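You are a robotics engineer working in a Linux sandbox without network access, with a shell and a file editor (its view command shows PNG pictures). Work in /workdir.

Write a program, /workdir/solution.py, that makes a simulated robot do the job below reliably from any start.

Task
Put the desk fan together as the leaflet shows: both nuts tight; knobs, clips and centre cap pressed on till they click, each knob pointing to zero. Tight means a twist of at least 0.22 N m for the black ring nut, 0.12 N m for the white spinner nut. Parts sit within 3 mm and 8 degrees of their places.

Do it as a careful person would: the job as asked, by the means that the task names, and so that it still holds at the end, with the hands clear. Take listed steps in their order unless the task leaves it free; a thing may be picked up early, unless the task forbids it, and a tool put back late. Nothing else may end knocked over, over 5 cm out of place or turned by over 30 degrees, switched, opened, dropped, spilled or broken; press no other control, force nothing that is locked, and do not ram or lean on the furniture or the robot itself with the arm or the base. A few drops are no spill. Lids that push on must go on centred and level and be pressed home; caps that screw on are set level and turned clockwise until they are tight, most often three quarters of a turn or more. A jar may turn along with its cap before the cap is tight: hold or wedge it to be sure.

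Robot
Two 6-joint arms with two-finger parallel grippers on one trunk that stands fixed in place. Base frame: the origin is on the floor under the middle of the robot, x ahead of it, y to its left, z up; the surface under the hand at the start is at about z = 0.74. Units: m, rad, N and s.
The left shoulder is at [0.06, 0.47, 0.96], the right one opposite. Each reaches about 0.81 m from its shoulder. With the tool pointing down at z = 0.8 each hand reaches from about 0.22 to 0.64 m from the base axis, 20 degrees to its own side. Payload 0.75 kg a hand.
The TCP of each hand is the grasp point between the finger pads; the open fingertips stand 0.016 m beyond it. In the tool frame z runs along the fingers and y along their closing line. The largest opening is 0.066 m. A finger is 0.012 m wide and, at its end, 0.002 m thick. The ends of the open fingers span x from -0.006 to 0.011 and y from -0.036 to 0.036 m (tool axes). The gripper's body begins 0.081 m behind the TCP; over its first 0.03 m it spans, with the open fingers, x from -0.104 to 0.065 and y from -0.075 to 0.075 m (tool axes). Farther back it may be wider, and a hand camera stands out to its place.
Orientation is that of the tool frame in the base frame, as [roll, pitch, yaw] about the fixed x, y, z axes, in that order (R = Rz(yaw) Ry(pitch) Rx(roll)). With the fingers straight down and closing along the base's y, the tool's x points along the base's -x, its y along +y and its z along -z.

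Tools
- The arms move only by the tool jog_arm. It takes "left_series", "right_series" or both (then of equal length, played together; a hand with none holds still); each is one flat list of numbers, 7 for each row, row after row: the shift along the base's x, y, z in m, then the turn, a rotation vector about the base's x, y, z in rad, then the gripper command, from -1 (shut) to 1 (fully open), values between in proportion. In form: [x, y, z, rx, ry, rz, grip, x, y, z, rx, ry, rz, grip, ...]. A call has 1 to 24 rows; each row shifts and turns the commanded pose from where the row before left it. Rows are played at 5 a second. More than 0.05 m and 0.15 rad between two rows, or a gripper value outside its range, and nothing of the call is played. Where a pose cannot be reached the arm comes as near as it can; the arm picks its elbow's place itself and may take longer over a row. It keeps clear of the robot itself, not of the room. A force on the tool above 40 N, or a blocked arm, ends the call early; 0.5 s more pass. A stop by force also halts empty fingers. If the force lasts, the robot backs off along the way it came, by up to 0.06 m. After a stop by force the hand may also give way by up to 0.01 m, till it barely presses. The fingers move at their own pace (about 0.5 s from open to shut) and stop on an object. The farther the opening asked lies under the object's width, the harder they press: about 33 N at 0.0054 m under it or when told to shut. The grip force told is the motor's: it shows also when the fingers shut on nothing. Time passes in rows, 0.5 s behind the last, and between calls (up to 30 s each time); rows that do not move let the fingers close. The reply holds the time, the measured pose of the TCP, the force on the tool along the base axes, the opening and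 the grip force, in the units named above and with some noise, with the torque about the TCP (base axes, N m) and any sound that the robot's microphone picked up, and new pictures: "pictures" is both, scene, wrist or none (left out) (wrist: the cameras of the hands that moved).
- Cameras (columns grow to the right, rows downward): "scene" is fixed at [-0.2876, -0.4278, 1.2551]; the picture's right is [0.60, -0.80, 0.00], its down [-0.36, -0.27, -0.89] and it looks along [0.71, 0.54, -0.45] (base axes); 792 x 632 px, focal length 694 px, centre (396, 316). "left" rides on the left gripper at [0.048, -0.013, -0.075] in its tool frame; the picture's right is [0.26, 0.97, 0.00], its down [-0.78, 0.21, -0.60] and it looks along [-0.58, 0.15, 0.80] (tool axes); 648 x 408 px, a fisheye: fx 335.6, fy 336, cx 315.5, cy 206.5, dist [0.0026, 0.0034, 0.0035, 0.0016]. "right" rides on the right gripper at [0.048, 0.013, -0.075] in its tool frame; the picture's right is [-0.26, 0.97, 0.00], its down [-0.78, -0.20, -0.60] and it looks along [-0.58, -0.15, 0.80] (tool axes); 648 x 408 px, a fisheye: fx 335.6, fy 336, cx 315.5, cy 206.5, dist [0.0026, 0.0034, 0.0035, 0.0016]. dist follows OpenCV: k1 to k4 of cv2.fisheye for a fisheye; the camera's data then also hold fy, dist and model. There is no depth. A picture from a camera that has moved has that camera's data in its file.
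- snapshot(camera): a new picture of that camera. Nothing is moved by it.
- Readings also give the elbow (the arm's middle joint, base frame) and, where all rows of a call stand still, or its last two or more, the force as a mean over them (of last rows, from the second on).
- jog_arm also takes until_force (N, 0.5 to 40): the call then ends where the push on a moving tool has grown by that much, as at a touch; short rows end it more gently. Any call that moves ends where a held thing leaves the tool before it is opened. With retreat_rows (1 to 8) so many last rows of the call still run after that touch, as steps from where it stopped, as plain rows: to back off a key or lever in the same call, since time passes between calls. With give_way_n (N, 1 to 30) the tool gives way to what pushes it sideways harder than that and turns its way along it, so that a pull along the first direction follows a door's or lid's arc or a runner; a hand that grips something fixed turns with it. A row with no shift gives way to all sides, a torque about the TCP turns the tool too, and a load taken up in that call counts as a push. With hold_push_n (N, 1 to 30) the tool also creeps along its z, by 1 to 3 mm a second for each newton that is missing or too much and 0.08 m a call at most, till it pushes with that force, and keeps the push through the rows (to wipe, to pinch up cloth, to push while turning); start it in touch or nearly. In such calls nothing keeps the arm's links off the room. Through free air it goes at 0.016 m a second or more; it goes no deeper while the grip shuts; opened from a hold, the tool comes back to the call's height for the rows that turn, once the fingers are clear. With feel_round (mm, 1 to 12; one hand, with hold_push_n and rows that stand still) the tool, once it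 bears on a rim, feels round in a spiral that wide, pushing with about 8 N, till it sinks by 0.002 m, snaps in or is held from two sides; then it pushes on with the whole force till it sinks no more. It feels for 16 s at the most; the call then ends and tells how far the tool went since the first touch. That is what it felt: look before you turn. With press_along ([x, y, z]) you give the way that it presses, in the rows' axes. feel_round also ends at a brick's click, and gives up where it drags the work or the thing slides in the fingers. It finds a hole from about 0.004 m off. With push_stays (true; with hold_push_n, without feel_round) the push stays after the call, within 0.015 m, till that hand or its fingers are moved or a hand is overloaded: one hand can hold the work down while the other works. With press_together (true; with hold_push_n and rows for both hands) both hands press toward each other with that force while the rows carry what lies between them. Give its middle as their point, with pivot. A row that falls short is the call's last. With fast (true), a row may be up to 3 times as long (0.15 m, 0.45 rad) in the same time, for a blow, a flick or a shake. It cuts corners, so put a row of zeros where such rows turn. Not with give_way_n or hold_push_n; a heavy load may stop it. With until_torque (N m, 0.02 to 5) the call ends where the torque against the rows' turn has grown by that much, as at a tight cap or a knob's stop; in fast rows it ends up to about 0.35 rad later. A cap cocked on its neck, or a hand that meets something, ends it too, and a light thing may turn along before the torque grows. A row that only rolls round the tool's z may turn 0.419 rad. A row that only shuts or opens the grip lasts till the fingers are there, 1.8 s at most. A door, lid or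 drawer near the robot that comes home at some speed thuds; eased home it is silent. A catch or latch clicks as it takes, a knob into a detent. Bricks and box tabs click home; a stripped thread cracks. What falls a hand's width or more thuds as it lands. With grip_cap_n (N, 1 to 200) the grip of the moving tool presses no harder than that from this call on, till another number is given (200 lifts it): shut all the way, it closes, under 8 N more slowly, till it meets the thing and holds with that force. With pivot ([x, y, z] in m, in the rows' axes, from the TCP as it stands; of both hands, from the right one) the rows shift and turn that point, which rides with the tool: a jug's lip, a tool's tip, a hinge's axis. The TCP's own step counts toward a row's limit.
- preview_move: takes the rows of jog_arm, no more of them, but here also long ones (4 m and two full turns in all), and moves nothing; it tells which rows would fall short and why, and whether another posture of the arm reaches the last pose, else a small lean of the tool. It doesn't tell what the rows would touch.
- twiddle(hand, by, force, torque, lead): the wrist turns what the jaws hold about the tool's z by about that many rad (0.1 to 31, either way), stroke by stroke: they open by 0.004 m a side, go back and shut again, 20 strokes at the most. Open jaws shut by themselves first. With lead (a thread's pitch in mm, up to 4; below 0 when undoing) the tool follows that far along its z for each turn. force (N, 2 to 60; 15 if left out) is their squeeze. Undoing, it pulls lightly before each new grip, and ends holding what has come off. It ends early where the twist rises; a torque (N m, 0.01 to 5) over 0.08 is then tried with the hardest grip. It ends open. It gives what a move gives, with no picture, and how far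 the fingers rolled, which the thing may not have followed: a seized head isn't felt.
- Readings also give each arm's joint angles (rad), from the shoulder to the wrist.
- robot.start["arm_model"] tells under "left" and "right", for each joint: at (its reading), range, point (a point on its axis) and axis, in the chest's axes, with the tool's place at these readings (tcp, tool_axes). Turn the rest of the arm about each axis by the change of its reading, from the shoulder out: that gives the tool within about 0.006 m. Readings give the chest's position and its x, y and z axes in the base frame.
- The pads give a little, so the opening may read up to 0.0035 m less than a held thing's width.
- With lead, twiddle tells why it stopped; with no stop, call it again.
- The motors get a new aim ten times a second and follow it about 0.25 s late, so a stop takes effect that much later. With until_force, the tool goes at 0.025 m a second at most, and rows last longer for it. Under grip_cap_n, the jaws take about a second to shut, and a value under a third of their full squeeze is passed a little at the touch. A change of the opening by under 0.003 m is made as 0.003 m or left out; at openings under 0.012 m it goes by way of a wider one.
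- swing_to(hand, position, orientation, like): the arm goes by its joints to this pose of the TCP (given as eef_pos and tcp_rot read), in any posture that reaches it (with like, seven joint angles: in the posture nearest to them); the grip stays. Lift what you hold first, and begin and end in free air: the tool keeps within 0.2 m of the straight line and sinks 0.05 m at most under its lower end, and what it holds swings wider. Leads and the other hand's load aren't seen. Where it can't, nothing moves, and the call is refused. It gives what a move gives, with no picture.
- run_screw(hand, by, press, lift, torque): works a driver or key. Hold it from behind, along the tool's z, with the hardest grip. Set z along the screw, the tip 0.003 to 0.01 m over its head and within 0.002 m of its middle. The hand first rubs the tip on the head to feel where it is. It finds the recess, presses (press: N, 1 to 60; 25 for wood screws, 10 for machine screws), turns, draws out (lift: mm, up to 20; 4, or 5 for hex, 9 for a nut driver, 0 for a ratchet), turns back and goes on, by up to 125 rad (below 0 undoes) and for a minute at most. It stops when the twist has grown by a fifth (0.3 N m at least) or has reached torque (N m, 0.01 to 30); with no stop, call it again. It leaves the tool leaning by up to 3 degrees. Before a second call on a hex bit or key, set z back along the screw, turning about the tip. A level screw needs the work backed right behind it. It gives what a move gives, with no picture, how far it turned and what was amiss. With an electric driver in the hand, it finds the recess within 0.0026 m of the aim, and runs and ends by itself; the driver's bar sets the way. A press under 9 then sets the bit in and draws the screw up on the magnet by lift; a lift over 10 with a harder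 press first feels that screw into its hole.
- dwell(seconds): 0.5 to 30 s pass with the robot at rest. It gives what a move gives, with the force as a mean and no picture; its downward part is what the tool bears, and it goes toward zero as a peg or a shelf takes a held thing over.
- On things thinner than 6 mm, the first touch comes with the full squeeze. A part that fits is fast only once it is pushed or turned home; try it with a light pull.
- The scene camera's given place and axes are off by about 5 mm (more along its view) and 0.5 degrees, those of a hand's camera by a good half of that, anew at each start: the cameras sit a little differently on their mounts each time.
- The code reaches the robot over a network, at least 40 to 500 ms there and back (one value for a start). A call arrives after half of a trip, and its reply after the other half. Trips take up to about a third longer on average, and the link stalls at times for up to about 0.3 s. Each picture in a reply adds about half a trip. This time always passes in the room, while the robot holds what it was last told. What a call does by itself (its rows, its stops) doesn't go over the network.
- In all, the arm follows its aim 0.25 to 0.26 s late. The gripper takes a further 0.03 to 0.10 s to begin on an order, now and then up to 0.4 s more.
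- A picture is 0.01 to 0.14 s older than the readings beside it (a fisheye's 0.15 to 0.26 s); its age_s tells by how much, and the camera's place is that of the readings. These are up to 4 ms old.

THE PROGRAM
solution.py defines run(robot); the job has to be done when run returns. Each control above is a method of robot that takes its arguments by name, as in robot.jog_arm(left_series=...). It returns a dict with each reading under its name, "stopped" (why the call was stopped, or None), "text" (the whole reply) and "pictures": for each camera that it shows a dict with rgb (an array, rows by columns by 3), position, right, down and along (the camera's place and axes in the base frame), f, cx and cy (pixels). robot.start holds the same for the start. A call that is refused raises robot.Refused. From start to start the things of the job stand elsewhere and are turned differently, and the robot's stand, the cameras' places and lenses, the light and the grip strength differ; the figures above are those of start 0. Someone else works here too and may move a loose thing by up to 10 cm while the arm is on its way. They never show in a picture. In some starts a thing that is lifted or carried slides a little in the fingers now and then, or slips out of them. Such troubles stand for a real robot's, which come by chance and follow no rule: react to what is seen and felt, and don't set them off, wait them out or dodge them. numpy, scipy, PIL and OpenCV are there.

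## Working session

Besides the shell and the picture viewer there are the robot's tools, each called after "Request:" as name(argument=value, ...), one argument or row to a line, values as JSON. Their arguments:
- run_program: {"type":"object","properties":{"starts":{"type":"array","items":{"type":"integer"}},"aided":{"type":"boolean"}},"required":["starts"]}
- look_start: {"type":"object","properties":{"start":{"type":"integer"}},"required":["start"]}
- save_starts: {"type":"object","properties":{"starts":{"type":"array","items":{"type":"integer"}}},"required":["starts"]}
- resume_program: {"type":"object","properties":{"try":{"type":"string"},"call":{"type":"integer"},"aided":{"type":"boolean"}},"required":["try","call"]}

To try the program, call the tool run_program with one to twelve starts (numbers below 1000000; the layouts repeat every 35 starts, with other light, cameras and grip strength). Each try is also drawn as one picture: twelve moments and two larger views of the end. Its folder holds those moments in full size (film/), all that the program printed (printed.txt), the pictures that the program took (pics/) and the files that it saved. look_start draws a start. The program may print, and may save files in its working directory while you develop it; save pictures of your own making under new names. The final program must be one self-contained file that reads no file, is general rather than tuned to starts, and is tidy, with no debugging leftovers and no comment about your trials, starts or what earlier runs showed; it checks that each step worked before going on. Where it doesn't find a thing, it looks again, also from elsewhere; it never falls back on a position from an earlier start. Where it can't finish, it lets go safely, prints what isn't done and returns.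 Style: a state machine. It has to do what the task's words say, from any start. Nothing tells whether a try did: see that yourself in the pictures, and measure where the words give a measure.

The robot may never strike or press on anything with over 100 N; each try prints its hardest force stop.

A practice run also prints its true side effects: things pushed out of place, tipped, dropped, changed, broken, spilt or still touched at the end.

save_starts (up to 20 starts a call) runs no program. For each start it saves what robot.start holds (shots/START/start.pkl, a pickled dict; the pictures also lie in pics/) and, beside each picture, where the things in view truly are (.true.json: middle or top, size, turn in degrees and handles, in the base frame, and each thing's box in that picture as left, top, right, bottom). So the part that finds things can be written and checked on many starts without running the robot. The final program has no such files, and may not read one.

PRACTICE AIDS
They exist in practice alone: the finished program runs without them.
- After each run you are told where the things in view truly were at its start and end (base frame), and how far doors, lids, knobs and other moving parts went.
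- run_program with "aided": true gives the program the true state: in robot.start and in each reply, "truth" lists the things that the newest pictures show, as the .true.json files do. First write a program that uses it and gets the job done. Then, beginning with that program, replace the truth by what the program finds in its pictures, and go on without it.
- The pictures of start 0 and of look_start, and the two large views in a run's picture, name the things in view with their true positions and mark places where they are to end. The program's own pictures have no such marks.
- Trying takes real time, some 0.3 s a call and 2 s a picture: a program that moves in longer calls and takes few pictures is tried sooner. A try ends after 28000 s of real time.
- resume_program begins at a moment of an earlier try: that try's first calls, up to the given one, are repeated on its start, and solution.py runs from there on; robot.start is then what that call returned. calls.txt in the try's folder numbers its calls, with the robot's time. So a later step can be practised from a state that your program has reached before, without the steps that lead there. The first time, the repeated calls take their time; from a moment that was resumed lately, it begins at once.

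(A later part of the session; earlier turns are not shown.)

```bash
cd /workdir && cat src/b_shapes.py src/c_view.py src/d_fingers.py
```

```text
from a_geometry import *  # BUILD-DROP

# ----------------------------------------------------------------------------------------------
# Shapes: a body is a list of solids, each a rounded rectangle drawn out along its own z.
# ----------------------------------------------------------------------------------------------

# What lies on the inner side of an edge.  ANY marks a crease, where either side may be lighter.
ANY, LIGHT, DARK, TEAL, WARM = range(5)


def rounded_outline(a, b, radius, count):
    """Points and outward normals, evenly spread round a rounded rectangle of half sides a, b."""
    core = np.array([a - radius, b - radius])
    arc = radius * math.pi / 2
    lengths = np.array([2 * core[1], arc, 2 * core[0], arc] * 2)
    ends = np.r_[0, np.cumsum(lengths)]
    way = (np.arange(count) + 0.5) / count * ends[-1]
    angle = np.interp(way, ends, np.repeat(np.arange(5), 2)[:9] * math.pi / 2)
    corners = core * [[1, -1], [1, 1], [1, 1], [-1, 1], [-1, 1], [-1, -1], [-1, -1], [1, -1], [1, -1]]
    normals = np.c_[np.cos(angle), np.sin(angle)]
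    centres = np.c_[np.interp(way, ends, corners[:, 0]), np.interp(way, ends, corners[:, 1])]
    return centres + radius * normals, normals


def lifted(flat, z):
    return np.c_[flat, np.full(len(flat), z)]


class Solid:
    """Sizes are given in millimetres.  `shows` names the edges that can be seen in a picture:
    t top outline, c its near part (a crease), b bottom outline, s sides, h top of the hole.
    One that is not solid is a painted mark."""

    def __init__(self, outline, z, look=LIGHT, shows="tcbs", at=None, hole=None, pitch=2.5,
                 solid=True):
        self.outline = np.resize(np.array(outline, float), 3) * MM
        self.hole = None if hole is None else np.resize(np.array(hole, float), 3) * MM
        self.z = np.array(z, float) * MM
        self.look, self.shows, self.solid = look, shows, solid
        self.at = np.eye(4) if at is None else at
        self.to_local = inverse(self.at)
        a, b, radius = self.outline
        count = 4 * max(3, round((4 * (a + b) - 1.72 * radius) / (4 * pitch * MM)))
        self.rim = rounded_outline(a, b, radius, count)
        self.bore = None if hole is None else rounded_outline(*self.hole, count)
        steps = max(2, round((z[1] - z[0]) / pitch))
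        self.heights = np.interp((np.arange(steps) + 0.5) / steps, [0, 1], self.z)

    def edges(self, eye):
        """Points, tangents, outward directions, looks and visibility of the edges seen from eye."""
        eye = apply(self.to_local, eye)
        flat, normal = self.rim
        near = np.einsum("ij,ij->i", eye[:2] - flat, normal) > 0
        tangent = lifted(normal[:, ::-1] * [-1, 1], 0)
        rows = []
        for z, sense, name in ((self.z[1], 1, "t"), (self.z[0], -1, "b")):
            if name in self.shows:
                face_seen = (eye[2] - z) * sense > 0
                crease = near & face_seen & self.solid
                seen = (near & self.solid | face_seen) & (~crease | ("c" in self.shows))
                rows.append((lifted(flat, z), tangent, lifted(normal, sense),
                             np.where(crease, ANY, self.look), seen))
        if "s" in self.shows:
            for side in (1, -1):
                foot, outward = self.contour(eye, side)
                count = len(self.heights)
                rows.append((np.c_[np.tile(foot, (count, 1)), self.heights], np.tile(UP, (count, 1)),
                             np.tile(np.r_[outward, 0], (count, 1)), np.full(count, self.look),
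                             np.ones(count, bool)))
        if "h" in self.shows:
            flat, normal = self.bore
            far = np.einsum("ij,ij->i", eye[:2] - flat, normal) < 0
            rows.append((lifted(flat, self.z[1]), lifted(normal[:, ::-1] * [-1, 1], 0), lifted(-normal, 1),
                         np.full(len(flat), ANY), (~far | ("c" in self.shows)) & (eye[2] > self.z[1])))
        points, tangents, outward, looks, seen = (np.concatenate(column) for column in zip(*rows))
        rotation = self.at[:3, :3].T
        return apply(self.at, points), tangents @ rotation, outward @ rotation, looks, seen

    def contour(self, eye, side):
        """Where a ray from the eye grazes the side wall, and the wall's normal there."""
        radius = self.outline[2]
        corners = (self.outline[:2] - radius) * np.array([[1, 1], [1, -1], [-1, 1], [-1, -1]])
        offset = corners - eye[:2]
        ahead = heading(-eye)
        grazing = (side * wrap(np.arctan2(offset[:, 1], offset[:, 0]) - ahead)
                   + np.arcsin(np.minimum(1, radius / np.maximum(norm(offset, axis=1), 1e-9))))
        best = np.argmax(grazing)
        outward = along(ahead + side * (grazing[best] + math.pi / 2))[:2]
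        return corners[best] + radius * outward, outward

    def hides(self, points, eye, margin):
        """Which points lie behind this solid, grown by the margin, as seen from the eye."""
        points, eye = apply(self.to_local, points), apply(self.to_local, eye)
        ray = eye - points
        rise = np.where(np.abs(ray[:, 2]) < 1e-9, 1e-9, ray[:, 2])
        low, high = (self.z[0] - margin - points[:, 2]) / rise, (self.z[1] + margin - points[:, 2]) / rise
        enter, leave = np.maximum(np.minimum(low, high), 0), np.minimum(np.maximum(low, high), 1)
        first = points[:, :2] + ray[:, :2] * enter[:, None]
        last = points[:, :2] + ray[:, :2] * leave[:, None]
        core, radius = self.outline[:2] - self.outline[2], self.outline[2] + margin
        hit = enter < leave
        across = ray[:, 1::-1] * [1, -1]
        for axis in (across, -across, first - np.clip(first, -core, core), last - np.clip(last, -core, core)):
            nearest = np.minimum((first * axis).sum(1), (last * axis).sum(1))
            hit &= nearest <= np.abs(axis) @ core + max(radius, 1e-5) * norm(axis, axis=1)
        if self.hole is not None:
            core, radius = self.hole[:2] - self.hole[2], max(self.hole[2] - margin, 1e-5)
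            hit &= np.maximum(norm(first - np.clip(first, -core, core), axis=1),
                              norm(last - np.clip(last, -core, core), axis=1)) > radius
        return hit

    def skin(self, step):
        """Points spread over the solid's surface."""
        a, b, radius = self.outline
        depth = min(a, b) if self.hole is None else a - self.hole[0]
        rings = [(0.0, z) for z in np.linspace(*self.z, 2 + int(np.ptp(self.z) / step))]
        rings += [(inset, self.z[1]) for inset in np.arange(depth - 0.1 * MM, step / 2, -2 * step)]
        return apply(self.at, np.concatenate([
            lifted(rounded_outline(a - inset, b - inset, max(radius - inset, 0), 4 + int(3.5 * (a + b - 2 * inset) / step))[0], z)
            for inset, z in rings]))


class Wire:
    """A straight edge from one point to another, in millimetres, that hides nothing."""

    solid, shows, at = False, "edge", np.eye(4)

    def __init__(self, first, last, outward, look, count):
        first, last = np.array(first, float) * MM, np.array(last, float) * MM
        shares = (np.arange(count) + 0.7) / (count + 0.4)
        self.rows = (first + shares[:, None] * (last - first), np.tile(unit(last - first), (count, 1)),
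                     np.tile(np.array(outward, float), (count, 1)), np.full(count, look), np.ones(count, bool))

    def edges(self, eye):
        points, tangents, outward, looks, seen = self.rows
        rotation = self.at[:3, :3].T
        return apply(self.at, points), tangents @ rotation, outward @ rotation, looks, seen


class Body:
    def __init__(self, solids):
        self.solids = list(solids)

    def __add__(self, other):
        return Body(self.solids + other.solids)

    def moved(self, where):
        solids = [copy.copy(solid) for solid in self.solids]
        for solid in solids:
            solid.at = where @ solid.at
            solid.to_local = inverse(solid.at)
        return Body(solids)

    def all_edges(self, eye):
        rows = [solid.edges(eye) for solid in self.solids if solid.shows]
        return [np.concatenate(column) for column in zip(*rows)]

    def hides(self, points, eye, margin):
        hidden = np.zeros(len(points), bool)
        for solid in self.solids:
            if solid.solid:
                hidden |= solid.hides(points, eye, margin)
        return hidden

    def edges(self, eye):
        """The edges in sight from the eye: points, tangents, outward directions and looks."""
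        *columns, seen = self.all_edges(eye)
        seen[seen] = ~self.hides(columns[0][seen], eye, -0.2 * MM)
        return [column[seen] for column in columns]


class Hull:
    """The convex hull of some points."""

    def __init__(self, points):
        self.planes = np.unique(np.round(ConvexHull(points).equations, 5), axis=0)
        self.bounds = np.min(points, 0) - 20 * MM, np.max(points, 0) + 20 * MM

    def distance(self, points):
        """About how far the nearest of these points lies from it, up to two centimetres."""
        near = points[((points > self.bounds[0]) & (points < self.bounds[1])).all(1)]
        return (near @ self.planes[:, :3].T + self.planes[:, 3]).max(1).min(initial=20 * MM)


def placed(x=0.0, y=0.0, z=0.0, rotation=None):
    return pose(np.array([x, y, z], float) * MM, rotation)


def round_about(degrees):
    return pose(rotation=rot_z(degrees * DEG))
from b_shapes import *  # BUILD-DROP

# ----------------------------------------------------------------------------------------------
# Pictures, and the fitting of bodies to their edges.
# ----------------------------------------------------------------------------------------------


class View:
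    """One picture with its lens.  Points are given in the camera's frame (right, down, along)."""

    def __init__(self, picture):
        self.smooth = cv2.GaussianBlur(np.asarray(picture["rgb"], np.uint16) * 256, (0, 0), 0.7)
        self.height, self.width = self.smooth.shape[:2]
        axes = np.c_[picture["right"], picture["down"], picture["along"]]
        self.pose = pose(picture["position"], Rotation.from_matrix(axes).as_matrix())
        self.fisheye = picture.get("model") == "fisheye"
        self.focal = np.array([picture["f"], picture.get("fy", picture["f"])], float)
        self.centre = np.array([picture["cx"], picture["cy"]], float) - (0 if self.fisheye else 0.5)
        self.bend = np.r_[np.asarray(picture.get("dist", np.zeros(4)), float)[3::-1], 1]
        self.free = np.ones((self.height, self.width), bool)

    def project(self, points):
        points = np.asarray(points, float)
        if not self.fisheye:
            return points[..., :2] / np.maximum(points[..., 2:], 1e-6) * self.focal + self.centre
        aside = np.hypot(points[..., :1], points[..., 1:2]) + 1e-12
        angle = np.arctan2(aside, points[..., 2:])
        return points[..., :2] * (angle * np.polyval(self.bend, angle ** 2) / aside) * self.focal + self.centre

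    def rays(self, pixels):
        flat = (np.asarray(pixels, float) - self.centre) / self.focal
        bent = np.hypot(flat[..., :1], flat[..., 1:]) + 1e-12
        angle = bent if self.fisheye else np.arctan(bent)
        for _ in range(5 if self.fisheye else 0):
            angle = bent / np.polyval(self.bend, angle ** 2)
        return np.concatenate([flat / bent * np.sin(angle), np.cos(angle)], axis=-1)

    def sees(self, pixels, border=3):
        """Which pixels lie in the picture and are not covered by the hand."""
        column, row = np.round(np.nan_to_num(pixels)).astype(int).T
        inside = (column >= border) & (column < self.width - border) & (row >= border) & (row < self.height - border)
        return inside & self.free[np.clip(row, 0, self.height - 1), np.clip(column, 0, self.width - 1)]

    def colours(self, pixels):
        pixels = np.asarray(pixels, np.float32)
        grid = pixels.reshape(-1, 1, 2) if pixels.ndim < 3 else pixels.reshape(len(pixels), -1, 2)
        found = cv2.remap(self.smooth, grid, None, cv2.INTER_LINEAR, borderMode=cv2.BORDER_REPLICATE)
        return found.reshape(pixels.shape[:-1] + (3,)) / np.float32(256)


# For each look, the mix of log colours that falls where an edge is crossed from the inside.
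FALLING = np.array([[0, 0, 0], [0.2, 0.3, 0.5], [-0.4, -0.4, -0.2], [-1, 0.5, 0.5], [1, 0, -1]], np.float32)


def edge_strength(inner, outer, looks):
    """How strongly the colours on the two sides speak of an edge with that look."""
    mean = (inner + outer).sum(-1) / 6
    strength = norm(inner - outer, axis=-1) / np.sqrt(mean + 12)
    fall = np.einsum("n...c,nc->n...", np.log((inner + 12) / (outer + 12)), FALLING[looks])
    plain = (looks == ANY).reshape((-1,) + (1,) * (fall.ndim - 1))
    return np.where(plain | (fall > 0), strength, 0)


class Outline:
    """The edges of a body as they should lie in a picture.  `blockers` are (body, pose) pairs."""

    def __init__(self, view, body, where, blockers=()):
        points, tangents, outward, looks = body.edges(inverse(where)[:3, 3])
        points = apply(where, points)
        seen = view.sees(view.project(points))
        for other, other_where in blockers:
            back = inverse(other_where)
            seen[seen] = ~other.hides(apply(back, points[seen]), back[:3, 3], 1.0 * MM)
        self.points, self.looks = points[seen], looks[seen]
        self.pixels = view.project(self.points)
        self.slopes = np.stack([view.project(self.points + 1e-5 * axis) - self.pixels for axis in np.eye(3)], 2) / 1e-5
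        tangents, outward = (np.einsum("nij,nj->ni", self.slopes, v[seen] @ where[:3, :3].T) for v in (tangents, outward))
        normals = tangents[:, ::-1] * [1, -1] / np.maximum(norm(tangents, axis=1), 1e-9)[:, None]
        self.normals = normals * np.where((normals * outward).sum(1) < 0, -1, 1)[:, None]

    def __len__(self):
        return len(self.points)

    def profiles(self, view, reach, step=0.5):
        """Offsets along the normals, in pixels, and the edge strength at each."""
        span = round(1 / step)
        offsets = np.arange(-round(reach / step) - span, round(reach / step) + span + 1) * step
        colours = view.colours(self.pixels[:, None] + offsets[:, None] * self.normals[:, None])
        return offsets[span:-span], edge_strength(colours[:, :-2 * span], colours[:, 2 * span:], self.looks)

    def match(self, view, spread):
        """For each point, how far off the likeliest edge lies along its normal, and how sure that is."""
        offsets, strength = self.profiles(view, 2.5 * spread + 1)
        before, middle, after = strength[:, :-2], strength[:, 1:-1], strength[:, 2:]
        sure = np.where((middle > before) & (middle >= after), middle ** 2 / (middle ** 2 + 1.5), 0)
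        best = np.argmax(sure * np.exp(-0.5 * (offsets[1:-1] / (1.5 * spread)) ** 2), axis=1)
        pick = np.arange(len(self)), best
        curve = np.minimum(before[pick] - 2 * middle[pick] + after[pick], -1e-6)
        shift = np.clip(0.5 * (before[pick] - after[pick]) / curve, -1, 1)
        return offsets[1:-1][best] + shift * (offsets[1] - offsets[0]), sure[pick]

    def jacobian(self, origin):
        """How the points move along their normals for a step of the body in the camera's frame."""
        by_shift = np.einsum("ni,nij->nj", self.normals, self.slopes)
        return np.c_[by_shift, np.cross(self.points - origin, by_shift)]


class Fit:
    """A pose in the camera's frame, its covariance, and the share of the edges that bear it out."""

    def __init__(self, where, covariance=None, support=0.0, count=0):
        self.where, self.covariance, self.support, self.count = where, covariance, support, count


def spread_of(shift, twist, axes=None):
    """Covariance of a pose from standard deviations along the given axes."""
    frame = np.kron(np.eye(2), np.eye(3) if axes is None else axes)
    return frame @ np.diag(np.r_[np.resize(shift, 3), np.resize(twist, 3)] ** 2) @ frame.T


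def fit_edges(view, body, where, expected, covariance, blockers=(), spreads=(4, 3, 2, 1.5, 1, 0.8, 0.8)):
    """Draw the body's pose onto the picture's edges, held by what is expected of it."""
    prior = np.linalg.inv(covariance)
    fit = Fit(where, covariance)
    for spread in spreads:
        outline = Outline(view, body, where, blockers)
        if len(outline) < 8:
            return Fit(where, covariance)
        offsets, sure = outline.match(view, spread)
        jacobian = outline.jacobian(where[:3, 3])
        wanted = difference(expected, where)
        step = np.zeros(6)
        for _ in range(4):
            misses = offsets - jacobian @ step
            weights = sure / (1 + (misses / spread) ** 2) ** 2 / max(spread, 1.0) ** 2
            information = jacobian.T @ (jacobian * weights[:, None]) + prior
            step = np.linalg.solve(information, jacobian.T @ (weights * offsets) + prior @ wanted)
        where = nudged(where, step)
        support = float(np.mean(sure * np.exp(-0.5 * (offsets - jacobian @ step) ** 2)))
        fit = Fit(where, np.linalg.inv(information), support, len(outline))
    return fit


def slide(view, body, where, reach, blockers=()):
    """Search the picture round a pose for the best match of the body's outline, by turning the
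    camera.  Returns the score and the pose."""
    outline = Outline(view, body, where, blockers)
    if len(outline) < 8:
        return 0.0, where
    chosen = np.unique(np.linspace(0, len(outline) - 1, 160).astype(int))
    stride = max(1.5, reach / 12)
    line = np.arange(-math.ceil(reach / stride), math.ceil(reach / stride) + 1) * stride
    shifts = np.stack(np.meshgrid(line, line), -1).reshape(-1, 2)
    pixels = outline.pixels[chosen, None] + shifts
    across = outline.normals[chosen, None] * (0.6 + 0.6 * stride)
    strength = edge_strength(view.colours(pixels - across), view.colours(pixels + across), outline.looks[chosen])
    scores = (strength ** 2 / (strength ** 2 + 6)).mean(0)
    best = np.argmax(scores)
    middle = outline.pixels.mean(0)
    swing = turn_between(view.rays(middle), view.rays(middle + shifts[best]))
    return float(scores[best]), pose(rotation=swing) @ where


def sight(view, body, guesses, shift, twist, reach=0.0, blockers=(), tries=3):
    """The best fit near any of the guessed poses, all in the base frame.  Shift and twist say how
    far it may be from its guess, and the reach how far round each guess the picture is searched."""
    back = inverse(view.pose)
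    blockers = [(other, back @ where) for other, where in blockers]
    covariance = spread_of(shift, twist, back[:3, :3])
    starts = [(0.0, back @ guess, back @ guess) for guess in guesses]
    if reach:
        pixels = reach * view.focal[0] / norm(starts[0][1][:3, 3])
        starts = [(*slide(view, body, guess, pixels, blockers), guess) for _, _, guess in starts]
        starts = sorted(starts, key=lambda start: -start[0])[:tries]
    fits = [fit_edges(view, body, start, guess, covariance, blockers) for _, start, guess in starts]
    best = max(fits, key=lambda fit: fit.support)
    best.pose = view.pose @ best.where
    return best
from c_view import *  # BUILD-DROP

# ----------------------------------------------------------------------------------------------
# The fingers as the hand's camera sees them.  Millimetres in the tool frame; y counts outward
# from the pad.
# ----------------------------------------------------------------------------------------------

FULL_GAP = 0.066
TIP_X = 2.5
TIP_Z = 16.0
FINGER_HULLS = (
    [(4.8, -0.1, 16), (-4.8, -0.1, 16), (4.8, 2.2, 16), (-4.8, 2.2, 16),
     (17, 4.5, -40), (16.3, 26.2, -40), (-25, 5.5, -40), (-25, 26, -40)],
    [(x, y, z) for y in (5.5, 26) for x, z in ((17, -38), (21, -40.5), (23.5, -46), (23.5, -52), (21.5, -57), (17, -61),
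                                               (17, -80), (-29, -80), (-29, -52), (-25, -40))],
)


def finger_points(points, side, gap):
    return (np.array(points, float) + [TIP_X, gap / MM / 2, 0]) * [1, side, 1]


def open_fingers(gap):
    """The outlines of both fingers near their tips."""
    wires = []
    for side in (1, -1):
        near, far, outer, outer_root, far_root = finger_points(
            [(4.82, -0.09, TIP_Z), (-4.82, -0.09, TIP_Z), (4.82, 2.16, TIP_Z), (14.18, 21.86, -30), (-17.8, 3.53, -20)],
            side, gap)
        wires += [Wire(outer, outer_root, (0, side, 0.3), DARK, 30), Wire(far, far_root, (-1, 0, 0), DARK, 30),
                  Wire(far, near, (0, 0, 1), DARK, 10)]
    return Body(wires)


def mask_fingers(view, mount, gap):
    """Mark the pixels that the fingers cover."""
    covered = np.zeros(view.free.shape, np.uint8)
    shares = np.linspace(0, 1, 7)[:, None, None, None]
    for side in (1, -1):
        for hull in FINGER_HULLS:
            corners = apply(inverse(mount), finger_points(hull, side, gap) * MM)
            pixels = view.project(corners[:, None] * shares + corners * (1 - shares)).reshape(-1, 2)
            cv2.fillConvexPoly(covered, cv2.convexHull(np.round(pixels).astype(np.int32)), 1)
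    view.free = cv2.dilate(covered, np.ones((5, 5), np.uint8)) == 0


def fit_mount(view, given, gap):
    """The camera's true place on the hand, from the open fingers in its picture."""
    expected = inverse(given)
    covariance = spread_of((3 * MM, 3 * MM, 6 * MM), 0.3 * DEG)
    lever = np.eye(6)
    lever[:3, 3:] = np.cross(np.eye(3), expected[:3, 3]).T
    covariance = lever @ covariance @ lever.T
    starts = [nudged(expected, np.array([0, down, depth, 0, 0, 0]) * MM) for down in (-2, 2) for depth in (-6, 0, 6)]
    fits = [fit_edges(view, open_fingers(gap), start, expected, covariance, spreads=(10, 8, 6, 4, 3, 2, 1, 0.7, 0.7))
            for start in starts]
    best = max(fits, key=lambda fit: fit.support)
    return inverse(best.where), best.support
```

```bash
cd /workdir && cat dev/debug.py dev/build.py dev/t_plan.py dev/x_stir.py dev/t_settle.py
```

```text
"""dev wrapper: records, logs against the truth, saves snapshots"""
import sys,os,pickle,time,json,io,glob
sys.path.insert(0,'/workdir/dev')
os.environ.setdefault('OPENBLAS_NUM_THREADS','1')
import built
from built import *
np.set_printoptions(precision=1,suppress=True,linewidth=250)
U=np.array([1e3]*3+[57.3]*3)
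NM={'stand':('desk fan stand',(0,-22,72)),'white guard':('small white guard',(0,0,24.5)),'teal guard':('small teal guard',(0,0,22)),'propeller':('small orange propeller',(5.5,1.5,10)),
 'spacer':('hub spacer',(0,0,4.2)),'speed knob':('black speed knob',(0,0,8)),'timer knob':('red timer knob',(0,0,8)),'ring nut':('black ring nut',(0,0,5)),'spinner nut':('white spinner nut',(0,0,7.3)),'clip':('rim clip',(0,0,6.3)),'centre cap':('centre cap',(0,0,7))}
KINDS={k.name:k for k in ORDER+(STAND,)}
def extra(r):
    skip=('time_s','left_','right_','chest','stops so','left joints','right joints')
    return ' | '.join(l for l in r['text'].split('\n') if not l.startswith(skip) and 'picture' not in l)[:200]
class Rec:
    def __init__(s,robot,n=0):
        s.robot=robot; s.start=robot.start; s.Refused=robot.Refused; s.n=n; s.f=open('rec.pkl','wb'); s.T={}; s.keep('start',{},robot.start)
    def keep(s,name,kw,r):
        for k,(n,c) in NM.items():
            t=[t for t in r.get('truth',[]) if t['name']==n]
            if t: s.T[k]=t
        d=dict(r); d['pictures']={c:{k:v for k,v in p.items() if k!='rgb'} for c,p in (r.get('pictures') or {}).items()}
        pickle.dump((s.n,name,kw,d),s.f); s.f.flush()
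    def __getattr__(s,name):
        def call(**kw):
            r=getattr(s.robot,name)(**kw); s.n+=1; s.keep(name,kw,r)
            e=extra(r)
            if 'heard' in e or r.get('stopped'): print(f'[{s.n}] !!',e[:130])
            return r
        return call
class Saver(pickle.Pickler):
    def persistent_id(s,o):
        if isinstance(o,Kind): return o.name
        if isinstance(o,(Rec,Replay)): return 'robot'
        if isinstance(o,dict) and 'left_eef_pos' in o: return 'latest'
def restore(path,robot,latest):
    u=pickle.Unpickler(open(path,'rb')); u.persistent_load=lambda i: robot if i=='robot' else latest if i=='latest' else KINDS[i]
    return u.load()
def true_pose(t,k):
    R=rot_z(t['yaw']*DEG); return pose(np.array(t['centre'])-R@np.array(NM[k][1])*MM,R)
class Debug(Job):
    OV='ov'
    def truth(s):
        T=s.link.robot.T
        if not s.plan or s.kind.name not in T or 'stand' not in T: return ''
        k=s.kind.name; ref=s.arm.tool[:3,3]; t=min(T[k],key=lambda t:norm(np.array(t['centre'])-ref))
        if s.plan.mounts and (s.offered or norm(np.array(t['centre'])-s.plan.goal[:3,3])<.09 and s.held is not None):
            S=true_pose(T['stand'][0],'stand')
            if s.fan.has(WHITE_GUARD) and s.kind in (TEAL_GUARD,CLIP) and 'white guard' in T:
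                S[:3,:3]=rot_z(yaw_of(S)+wrap(T['white guard'][0]['yaw']*DEG-yaw_of(S),math.pi/2))
            d=difference(true_pose(t,k),S@s.plan.seat)*U
            return f"TRUE-seat {d[:3]} yaw {wrap(d[5],s.kind.period) if s.kind.period else 0:.0f} tilt {t['tilt']}"
        return f"TRUE {np.array(t['centre'])*1e3} yaw {t['yaw']} tilt {t['tilt']}"
    def note(s,label,*values,look=False):
        a=s.arm; r=s.link.latest
        if look and s.link.robot.T and AIDED_LOOKS: s.link.call('snapshot',camera=a.name)
        print(f"[{s.link.robot.n}]  ",label,*values,f"F={a.reading('contact_force')} gap={a.gap*1e3:.1f}",s.truth() if look else '',flush=True)
    def seen(s,label,view,body,fit,guess,blockers):
        n=s.link.robot.n; p=fit.pose
        rel=f"at {p[:3,3]*1e3} yaw {yaw_of(p)/DEG:.0f} tilt {tilt_of(p)/DEG:.0f}" if label=='loose' else ''
        if label=='fan' and s.held is not None and s.plan.mounts: rel=f"part-seat {difference(s.arm.tool@s.held,p@s.plan.seat)*U}"
        print(f"[{n}]   {label} sup {fit.support:.2f}/{fit.count} d {difference(p,guess)*U}",rel,s.truth() if label!='held' and rel or label=='on fan' else '',flush=True)
        if getattr(view,'canvas',None) is None: view.canvas=cv2.resize((view.smooth[:,:,::-1]>>8).astype(np.uint8),None,fx=2,fy=2,interpolation=cv2.INTER_CUBIC)
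        back=inverse(view.pose); o=Outline(view,body,fit.where,[(b,back@w) for b,w in blockers])
        for x,y in o.pixels: cv2.circle(view.canvas,(int(round((2*x+.5)*8)),int(round((2*y+.5)*8))),8,(0,255,0) if label=='fan' else (0,0,255),-1,cv2.LINE_AA,3)
        os.makedirs(s.OV,exist_ok=True); cv2.imwrite(f'{s.OV}/{n:04d}.jpg',view.canvas,[cv2.IMWRITE_JPEG_QUALITY,80])
    def enter(s,state):
        n=s.link.robot.n
        if state.__name__ not in('screw','regrip','seat','let_go','carry'): print(f"[{n}] == {state.__name__} t={s.link.latest['time_s']:.0f} cpu={time.process_time():.0f}",flush=True)
        if isinstance(s.link.robot,Rec):
            os.makedirs('snap',exist_ok=True); Saver(open(f'snap/{n:04d}_{state.__name__}.pkl','wb')).dump((s,state.__name__,s.link.robot.T))
    def surveyed(s):
        print('   stand',s.fan.pose[:2,3]*1e3,round(yaw_of(s.fan.pose)/DEG),'things',*[f"{t.kind.name[:3]}{tuple(int(x) for x in t.middle[:2]*1e3)}{'/%d'%(tilt_of(t.pose)/DEG) if not t.upright else ''}".replace(' ','') for t in s.room.things],len(s.room.things)+len(s.fan.parts),flush=True)
    def planned(s):
        p=s.plan; T=p.grasp
        print(f"   PLAN {s.kind.name} {p.arm.name} at {p.thing.middle[:2]*1e3} lean {math.asin(np.clip(T[2,0],-1,1))/-DEG:.0f} cost {p.cost:.1f}",'MOUNT '+str(p.seat[:2,3]*1e3) if p.mounts else f'SHOVE {p.goal[-1][:2,3]*1e3} {yaw_of(p.goal[-1])/DEG:.0f}' if s.kind is STAND else f'FERRY {p.goal[:2,3]*1e3}',flush=True)
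AIDED_LOOKS=True
class Tee:
    def __init__(s): s.f=open('log.txt','w'); s.o=sys.stdout
    def write(s,t):
        s.f.write(t); s.f.flush()
        if t.startswith(('Setback','Not done','The fan is')): s.o.write(t[:110]+'\n')
    def flush(s): s.o.flush()
def run(robot,snap=None):
    sys.stdout=Tee()
    if snap:
        rec=Rec(robot,int(os.path.basename(snap)[:4])); job,state,rec.T=restore(snap,rec,robot.start); job.run(getattr(job,state))
    else:
        job=Debug(Rec(robot)); job.run(job.begin)
Job.lost=False
def resumed(robot,snap):
    rec=Rec(robot,int(os.path.basename(snap)[:4])); job,state,rec.T=restore(snap,rec,robot.start); return job
class Replay:
    class Refused(Exception): pass
    class End(BaseException): pass
    def __init__(s,run,n,until):
        s.run=run; s.R={}; s.n=n; s.until=until; s.T={}
        with open(run+'/rec.pkl','rb') as f:
            while True:
                try: e=pickle.load(f); s.R[e[0]]=e
                except Exception: break
        s.first=min(s.R)
        calls=[k for k in sorted(s.R) if k>s.first and s.R[k][3]['pictures']]
        names=sorted({int(f.split('_')[0]) for f in os.listdir(run+'/pics') if f.endswith('.png')})
        s.pic=dict(zip(calls,names[len(names)-len(calls):])); s.pic[s.first]=0
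    def reply(s,n):
        d=dict(s.R[n][3])
        for c,p in d['pictures'].items():
            f=f'{s.run}/pics/{s.pic[n]:03d}_{c}.png'
            if os.path.exists(f): p['rgb']=cv2.imread(f)[:,:,::-1]
        for k,(nm,c) in NM.items():
            t=[t for t in d.get('truth',[]) if t['name']==nm]
            if t: s.T[k]=t
        return d
    def latest(s): return next(s.R[n][3] for n in range(s.n,-1,-1) if n in s.R and 'left_eef_pos' in s.R[n][3])
    def __getattr__(s,name):
        def call(**kw):
            s.n+=1
            if s.n>s.until or s.n not in s.R: raise Replay.End('end')
            if s.R[s.n][1]!=name or s.R[s.n][2].get('pictures')!=kw.get('pictures'): raise Replay.End(f'diverged at {s.n}: {name} vs {s.R[s.n][1]}')
            return s.reply(s.n)
        return call
def snapshot(run,n):
    f=[f for f in sorted(glob.glob(run+'/snap/*.pkl'),key=lambda f:(os.path.basename(f)[:4],os.path.getmtime(f))) if int(os.path.basename(f)[:4])<=n][-1]
    r=Replay(run,int(os.path.basename(f)[:4]),10**9); job,state,r.T=restore(f,r,r.latest()); job.OV='/workdir/view/ov'
    return job,state,r
if __name__=='__main__':
    import debug
    job,state,r=debug.snapshot(sys.argv[1],int(sys.argv[2])); r.until=int(sys.argv[3])
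    try: job.run(getattr(job,state))
    except debug.Replay.End as e: print(e)
"""build.py dev|final"""
import sys,glob,re
def text(debug):
    out=[]
    for f in sorted(glob.glob('/workdir/src/[a-z]_*.py')):
        lines=[l for l in open(f).read().split('\n') if not l.endswith('# BUILD-DROP') and (debug or not l.endswith('# DEBUG'))]
        out.append('\n'.join(lines).strip('\n'))
    return open('/workdir/src/header.txt').read()+'\n\n\n'.join(out)+'\n'
if sys.argv[1]=='final': open('/workdir/solution.py','w').write(text(False))
else:
    t=text(True); open('/workdir/dev/built.py','w').write(t)
    if sys.argv[1]!='lib': open('/workdir/solution.py','w').write("import sys; sys.path.insert(0,'/workdir/dev')\nimport debug\ndef run(robot): debug.run(robot,%r)\n"%(sys.argv[2] if len(sys.argv)>2 else None))
from t_cal import *
from h_room import *
from lay import things as truths
import os; os.chdir('/workdir')
KINDS={k.name:k for k in ORDER+(STAND,)}
def true_room(s):
    link=Link(Fake(pickle.load(open(f'shots/{s}/start.pkl','rb')))); arms=[Arm(link,h) for h in('left','right')]
    T=truths(s); b=[t for t in T if 'board' in t['name']][0]; board=Board.__new__(Board); board.pose=pose([*b['centre'][:2],BOARD_Z],rot_z((b['yaw']+90)*DEG)); things=[]
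    for k,(n,c) in NM.items():
        for t in T:
            if t['name']==n:
                R=rot_z(board.outward(np.array(t['centre'])))@rot_y(t['tilt']*DEG)@rot_z(t['yaw']*DEG-board.outward(np.array(t['centre'])))
                things.append(Thing(KINDS[k],pose(np.array(t['centre'])-R@np.array(c)*MM,R)))
    stand=[t for t in things if t.kind is STAND][0]; things.remove(stand)
    return Room(arms,board,Fan(stand.pose),things)
def desc(p):
    if p is None: return 'NONE'
    T=p.grasp; return f"{p.thing.kind.name[:3]} {p.arm.name[0]}{math.asin(np.clip(T[2,0],-1,1))/-DEG:.0f}/{p.cost:.1f}"+('' if p.mounts or p.thing.kind is STAND else '>'+str(tuple(int(x) for x in p.goal[:2,3]*1e3)).replace(' ',''))
if __name__=='__main__':
  for s in (range(int(sys.argv[1]),35,2) if len(sys.argv)<3 else map(int,sys.argv[2:])):
    room=true_room(s); t0=time.time(); out=[]
    if len(room.things)<13: out.append(f'only {len(room.things)}')
    for i in range(26):
        if len(room.fan.parts)==13: break
        if not any(t.kind is room.fan.due for t in room.things): room.fan.parts.append(Thing(room.fan.due,room.fan.free_seats(room.fan.due)[0])); continue
        p=room.next_plan()
        if p is None: out.append('NONE '+room.fan.due.name); break
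        if not p.mounts or p.cost>2.2: out.append(desc(p))
        if p.thing.kind is STAND: room.fan.pose=p.goal[-1]
        elif p.mounts: room.things.remove(p.thing); room.fan.parts.append(Thing(p.thing.kind,inverse(room.fan.pose)@p.goal))
        else:
            g=p.goal; t=tilt_of(g); R=turn_between(g[:3,2],UP if t<45*DEG else unit(g[:3,2]*[1,1,0]) if t<135*DEG else -UP)@g[:3,:3]
            p.thing.pose=lying(p.thing.kind,Thing(p.thing.kind,g).middle[:2],R,room.board.ground(g[:3,3]))
    else: out.append('LOOP')
    print(s,', '.join(out),round(time.time()-t0),flush=True)
import sys; sys.path.insert(0,'/workdir/dev')
from debug import *
def trial(robot,snap,configs,reps):
    j=resumed(robot,snap); a=j.arm; seat=SEATS[j.kind]; j.seen=lambda *a:None
    lever=0.12 if j.kind in GUARDS else 0.02; res={c:[] for c in configs}
    for rep in range(reps):
        for c in configs:
            radius,turns,depth=c
            try:
                a.settle(j.at_height(seat.mouth+8*MM),j.held,2*MM,3*MM,lever); j.find_both(a.look())
                a.settle(j.at_height(seat.mouth+3*MM),j.held,1.0*MM,1.5*MM,lever); m=j.off_seat(a.tool@j.held)
                drop=j.height_of(a.tool@j.held)-seat.mouth+depth*MM
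                if radius: a.stir(-drop*j.fan.pose[:3,2],j.held,radius*MM,turns)
                else: j.lower(seat.mouth-depth*MM)
                F=a.reading('contact_force')[2]; h0=j.held; j.find_both(a.look()); e=j.off_seat(a.tool@j.held)
                ok=e[2]<seat.mouth-seat.end-2.5*MM
                res[c].append(f"{'OK' if ok else '--'}({m[0]*1e3:.1f},{m[1]*1e3:.1f}|{(e[2]-seat.mouth+seat.end)*1e3:.1f},F{F:.0f},t{norm(difference(j.held,h0)[3:])/DEG:.0f})")
                a.move(raised(a.tool,14*MM),free=False,pace=.005,rest=1); j.find_both(a.look())
            except Setback as s: res[c].append(str(s)[:30]); a.move(raised(a.tool,10*MM),free=False,pace=.005,rest=1)
    for c in configs: print(c,*res[c])
    print(j.truth())
import sys; sys.path.insert(0,'/workdir/dev')
import debug
from debug import *
run,a,b=sys.argv[1],int(sys.argv[2]),int(sys.argv[3])
job,state,r=debug.snapshot(run,a); r.until=b
for k in('note','seen','enter','planned'): setattr(Debug,k,lambda *a,**k:None)
f0=Arm.follow
def follow(s,path,free=True,**o):
    q=s.joints; T=s.tool; ah=s.aim-q; aims,ways=s.lead(path); rep=f0(s,path,free,**o); q2=s.joints
    print(r.n,'want',(path[-1]-q)*1e3,'got',(q2-q)*1e3,'ahead',(aims[-1]-q2)*1e3,'xyz err',(s.tool-s.tool_at(path[-1]))[:3,3]*1e3)
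    return rep
Arm.follow=follow
s0=Arm.settle
def settle(s,*a,**k):
    print('settle',np.array(friction_lag(s.joints)[0])*1e3,np.array(friction_lag(s.joints)[1])*1e3,'q',np.round(s.joints,2).tolist()); s0(s,*a,**k)
Arm.settle=settle
try: job.run(getattr(job,state))
except Replay.End as e: print(e)
```

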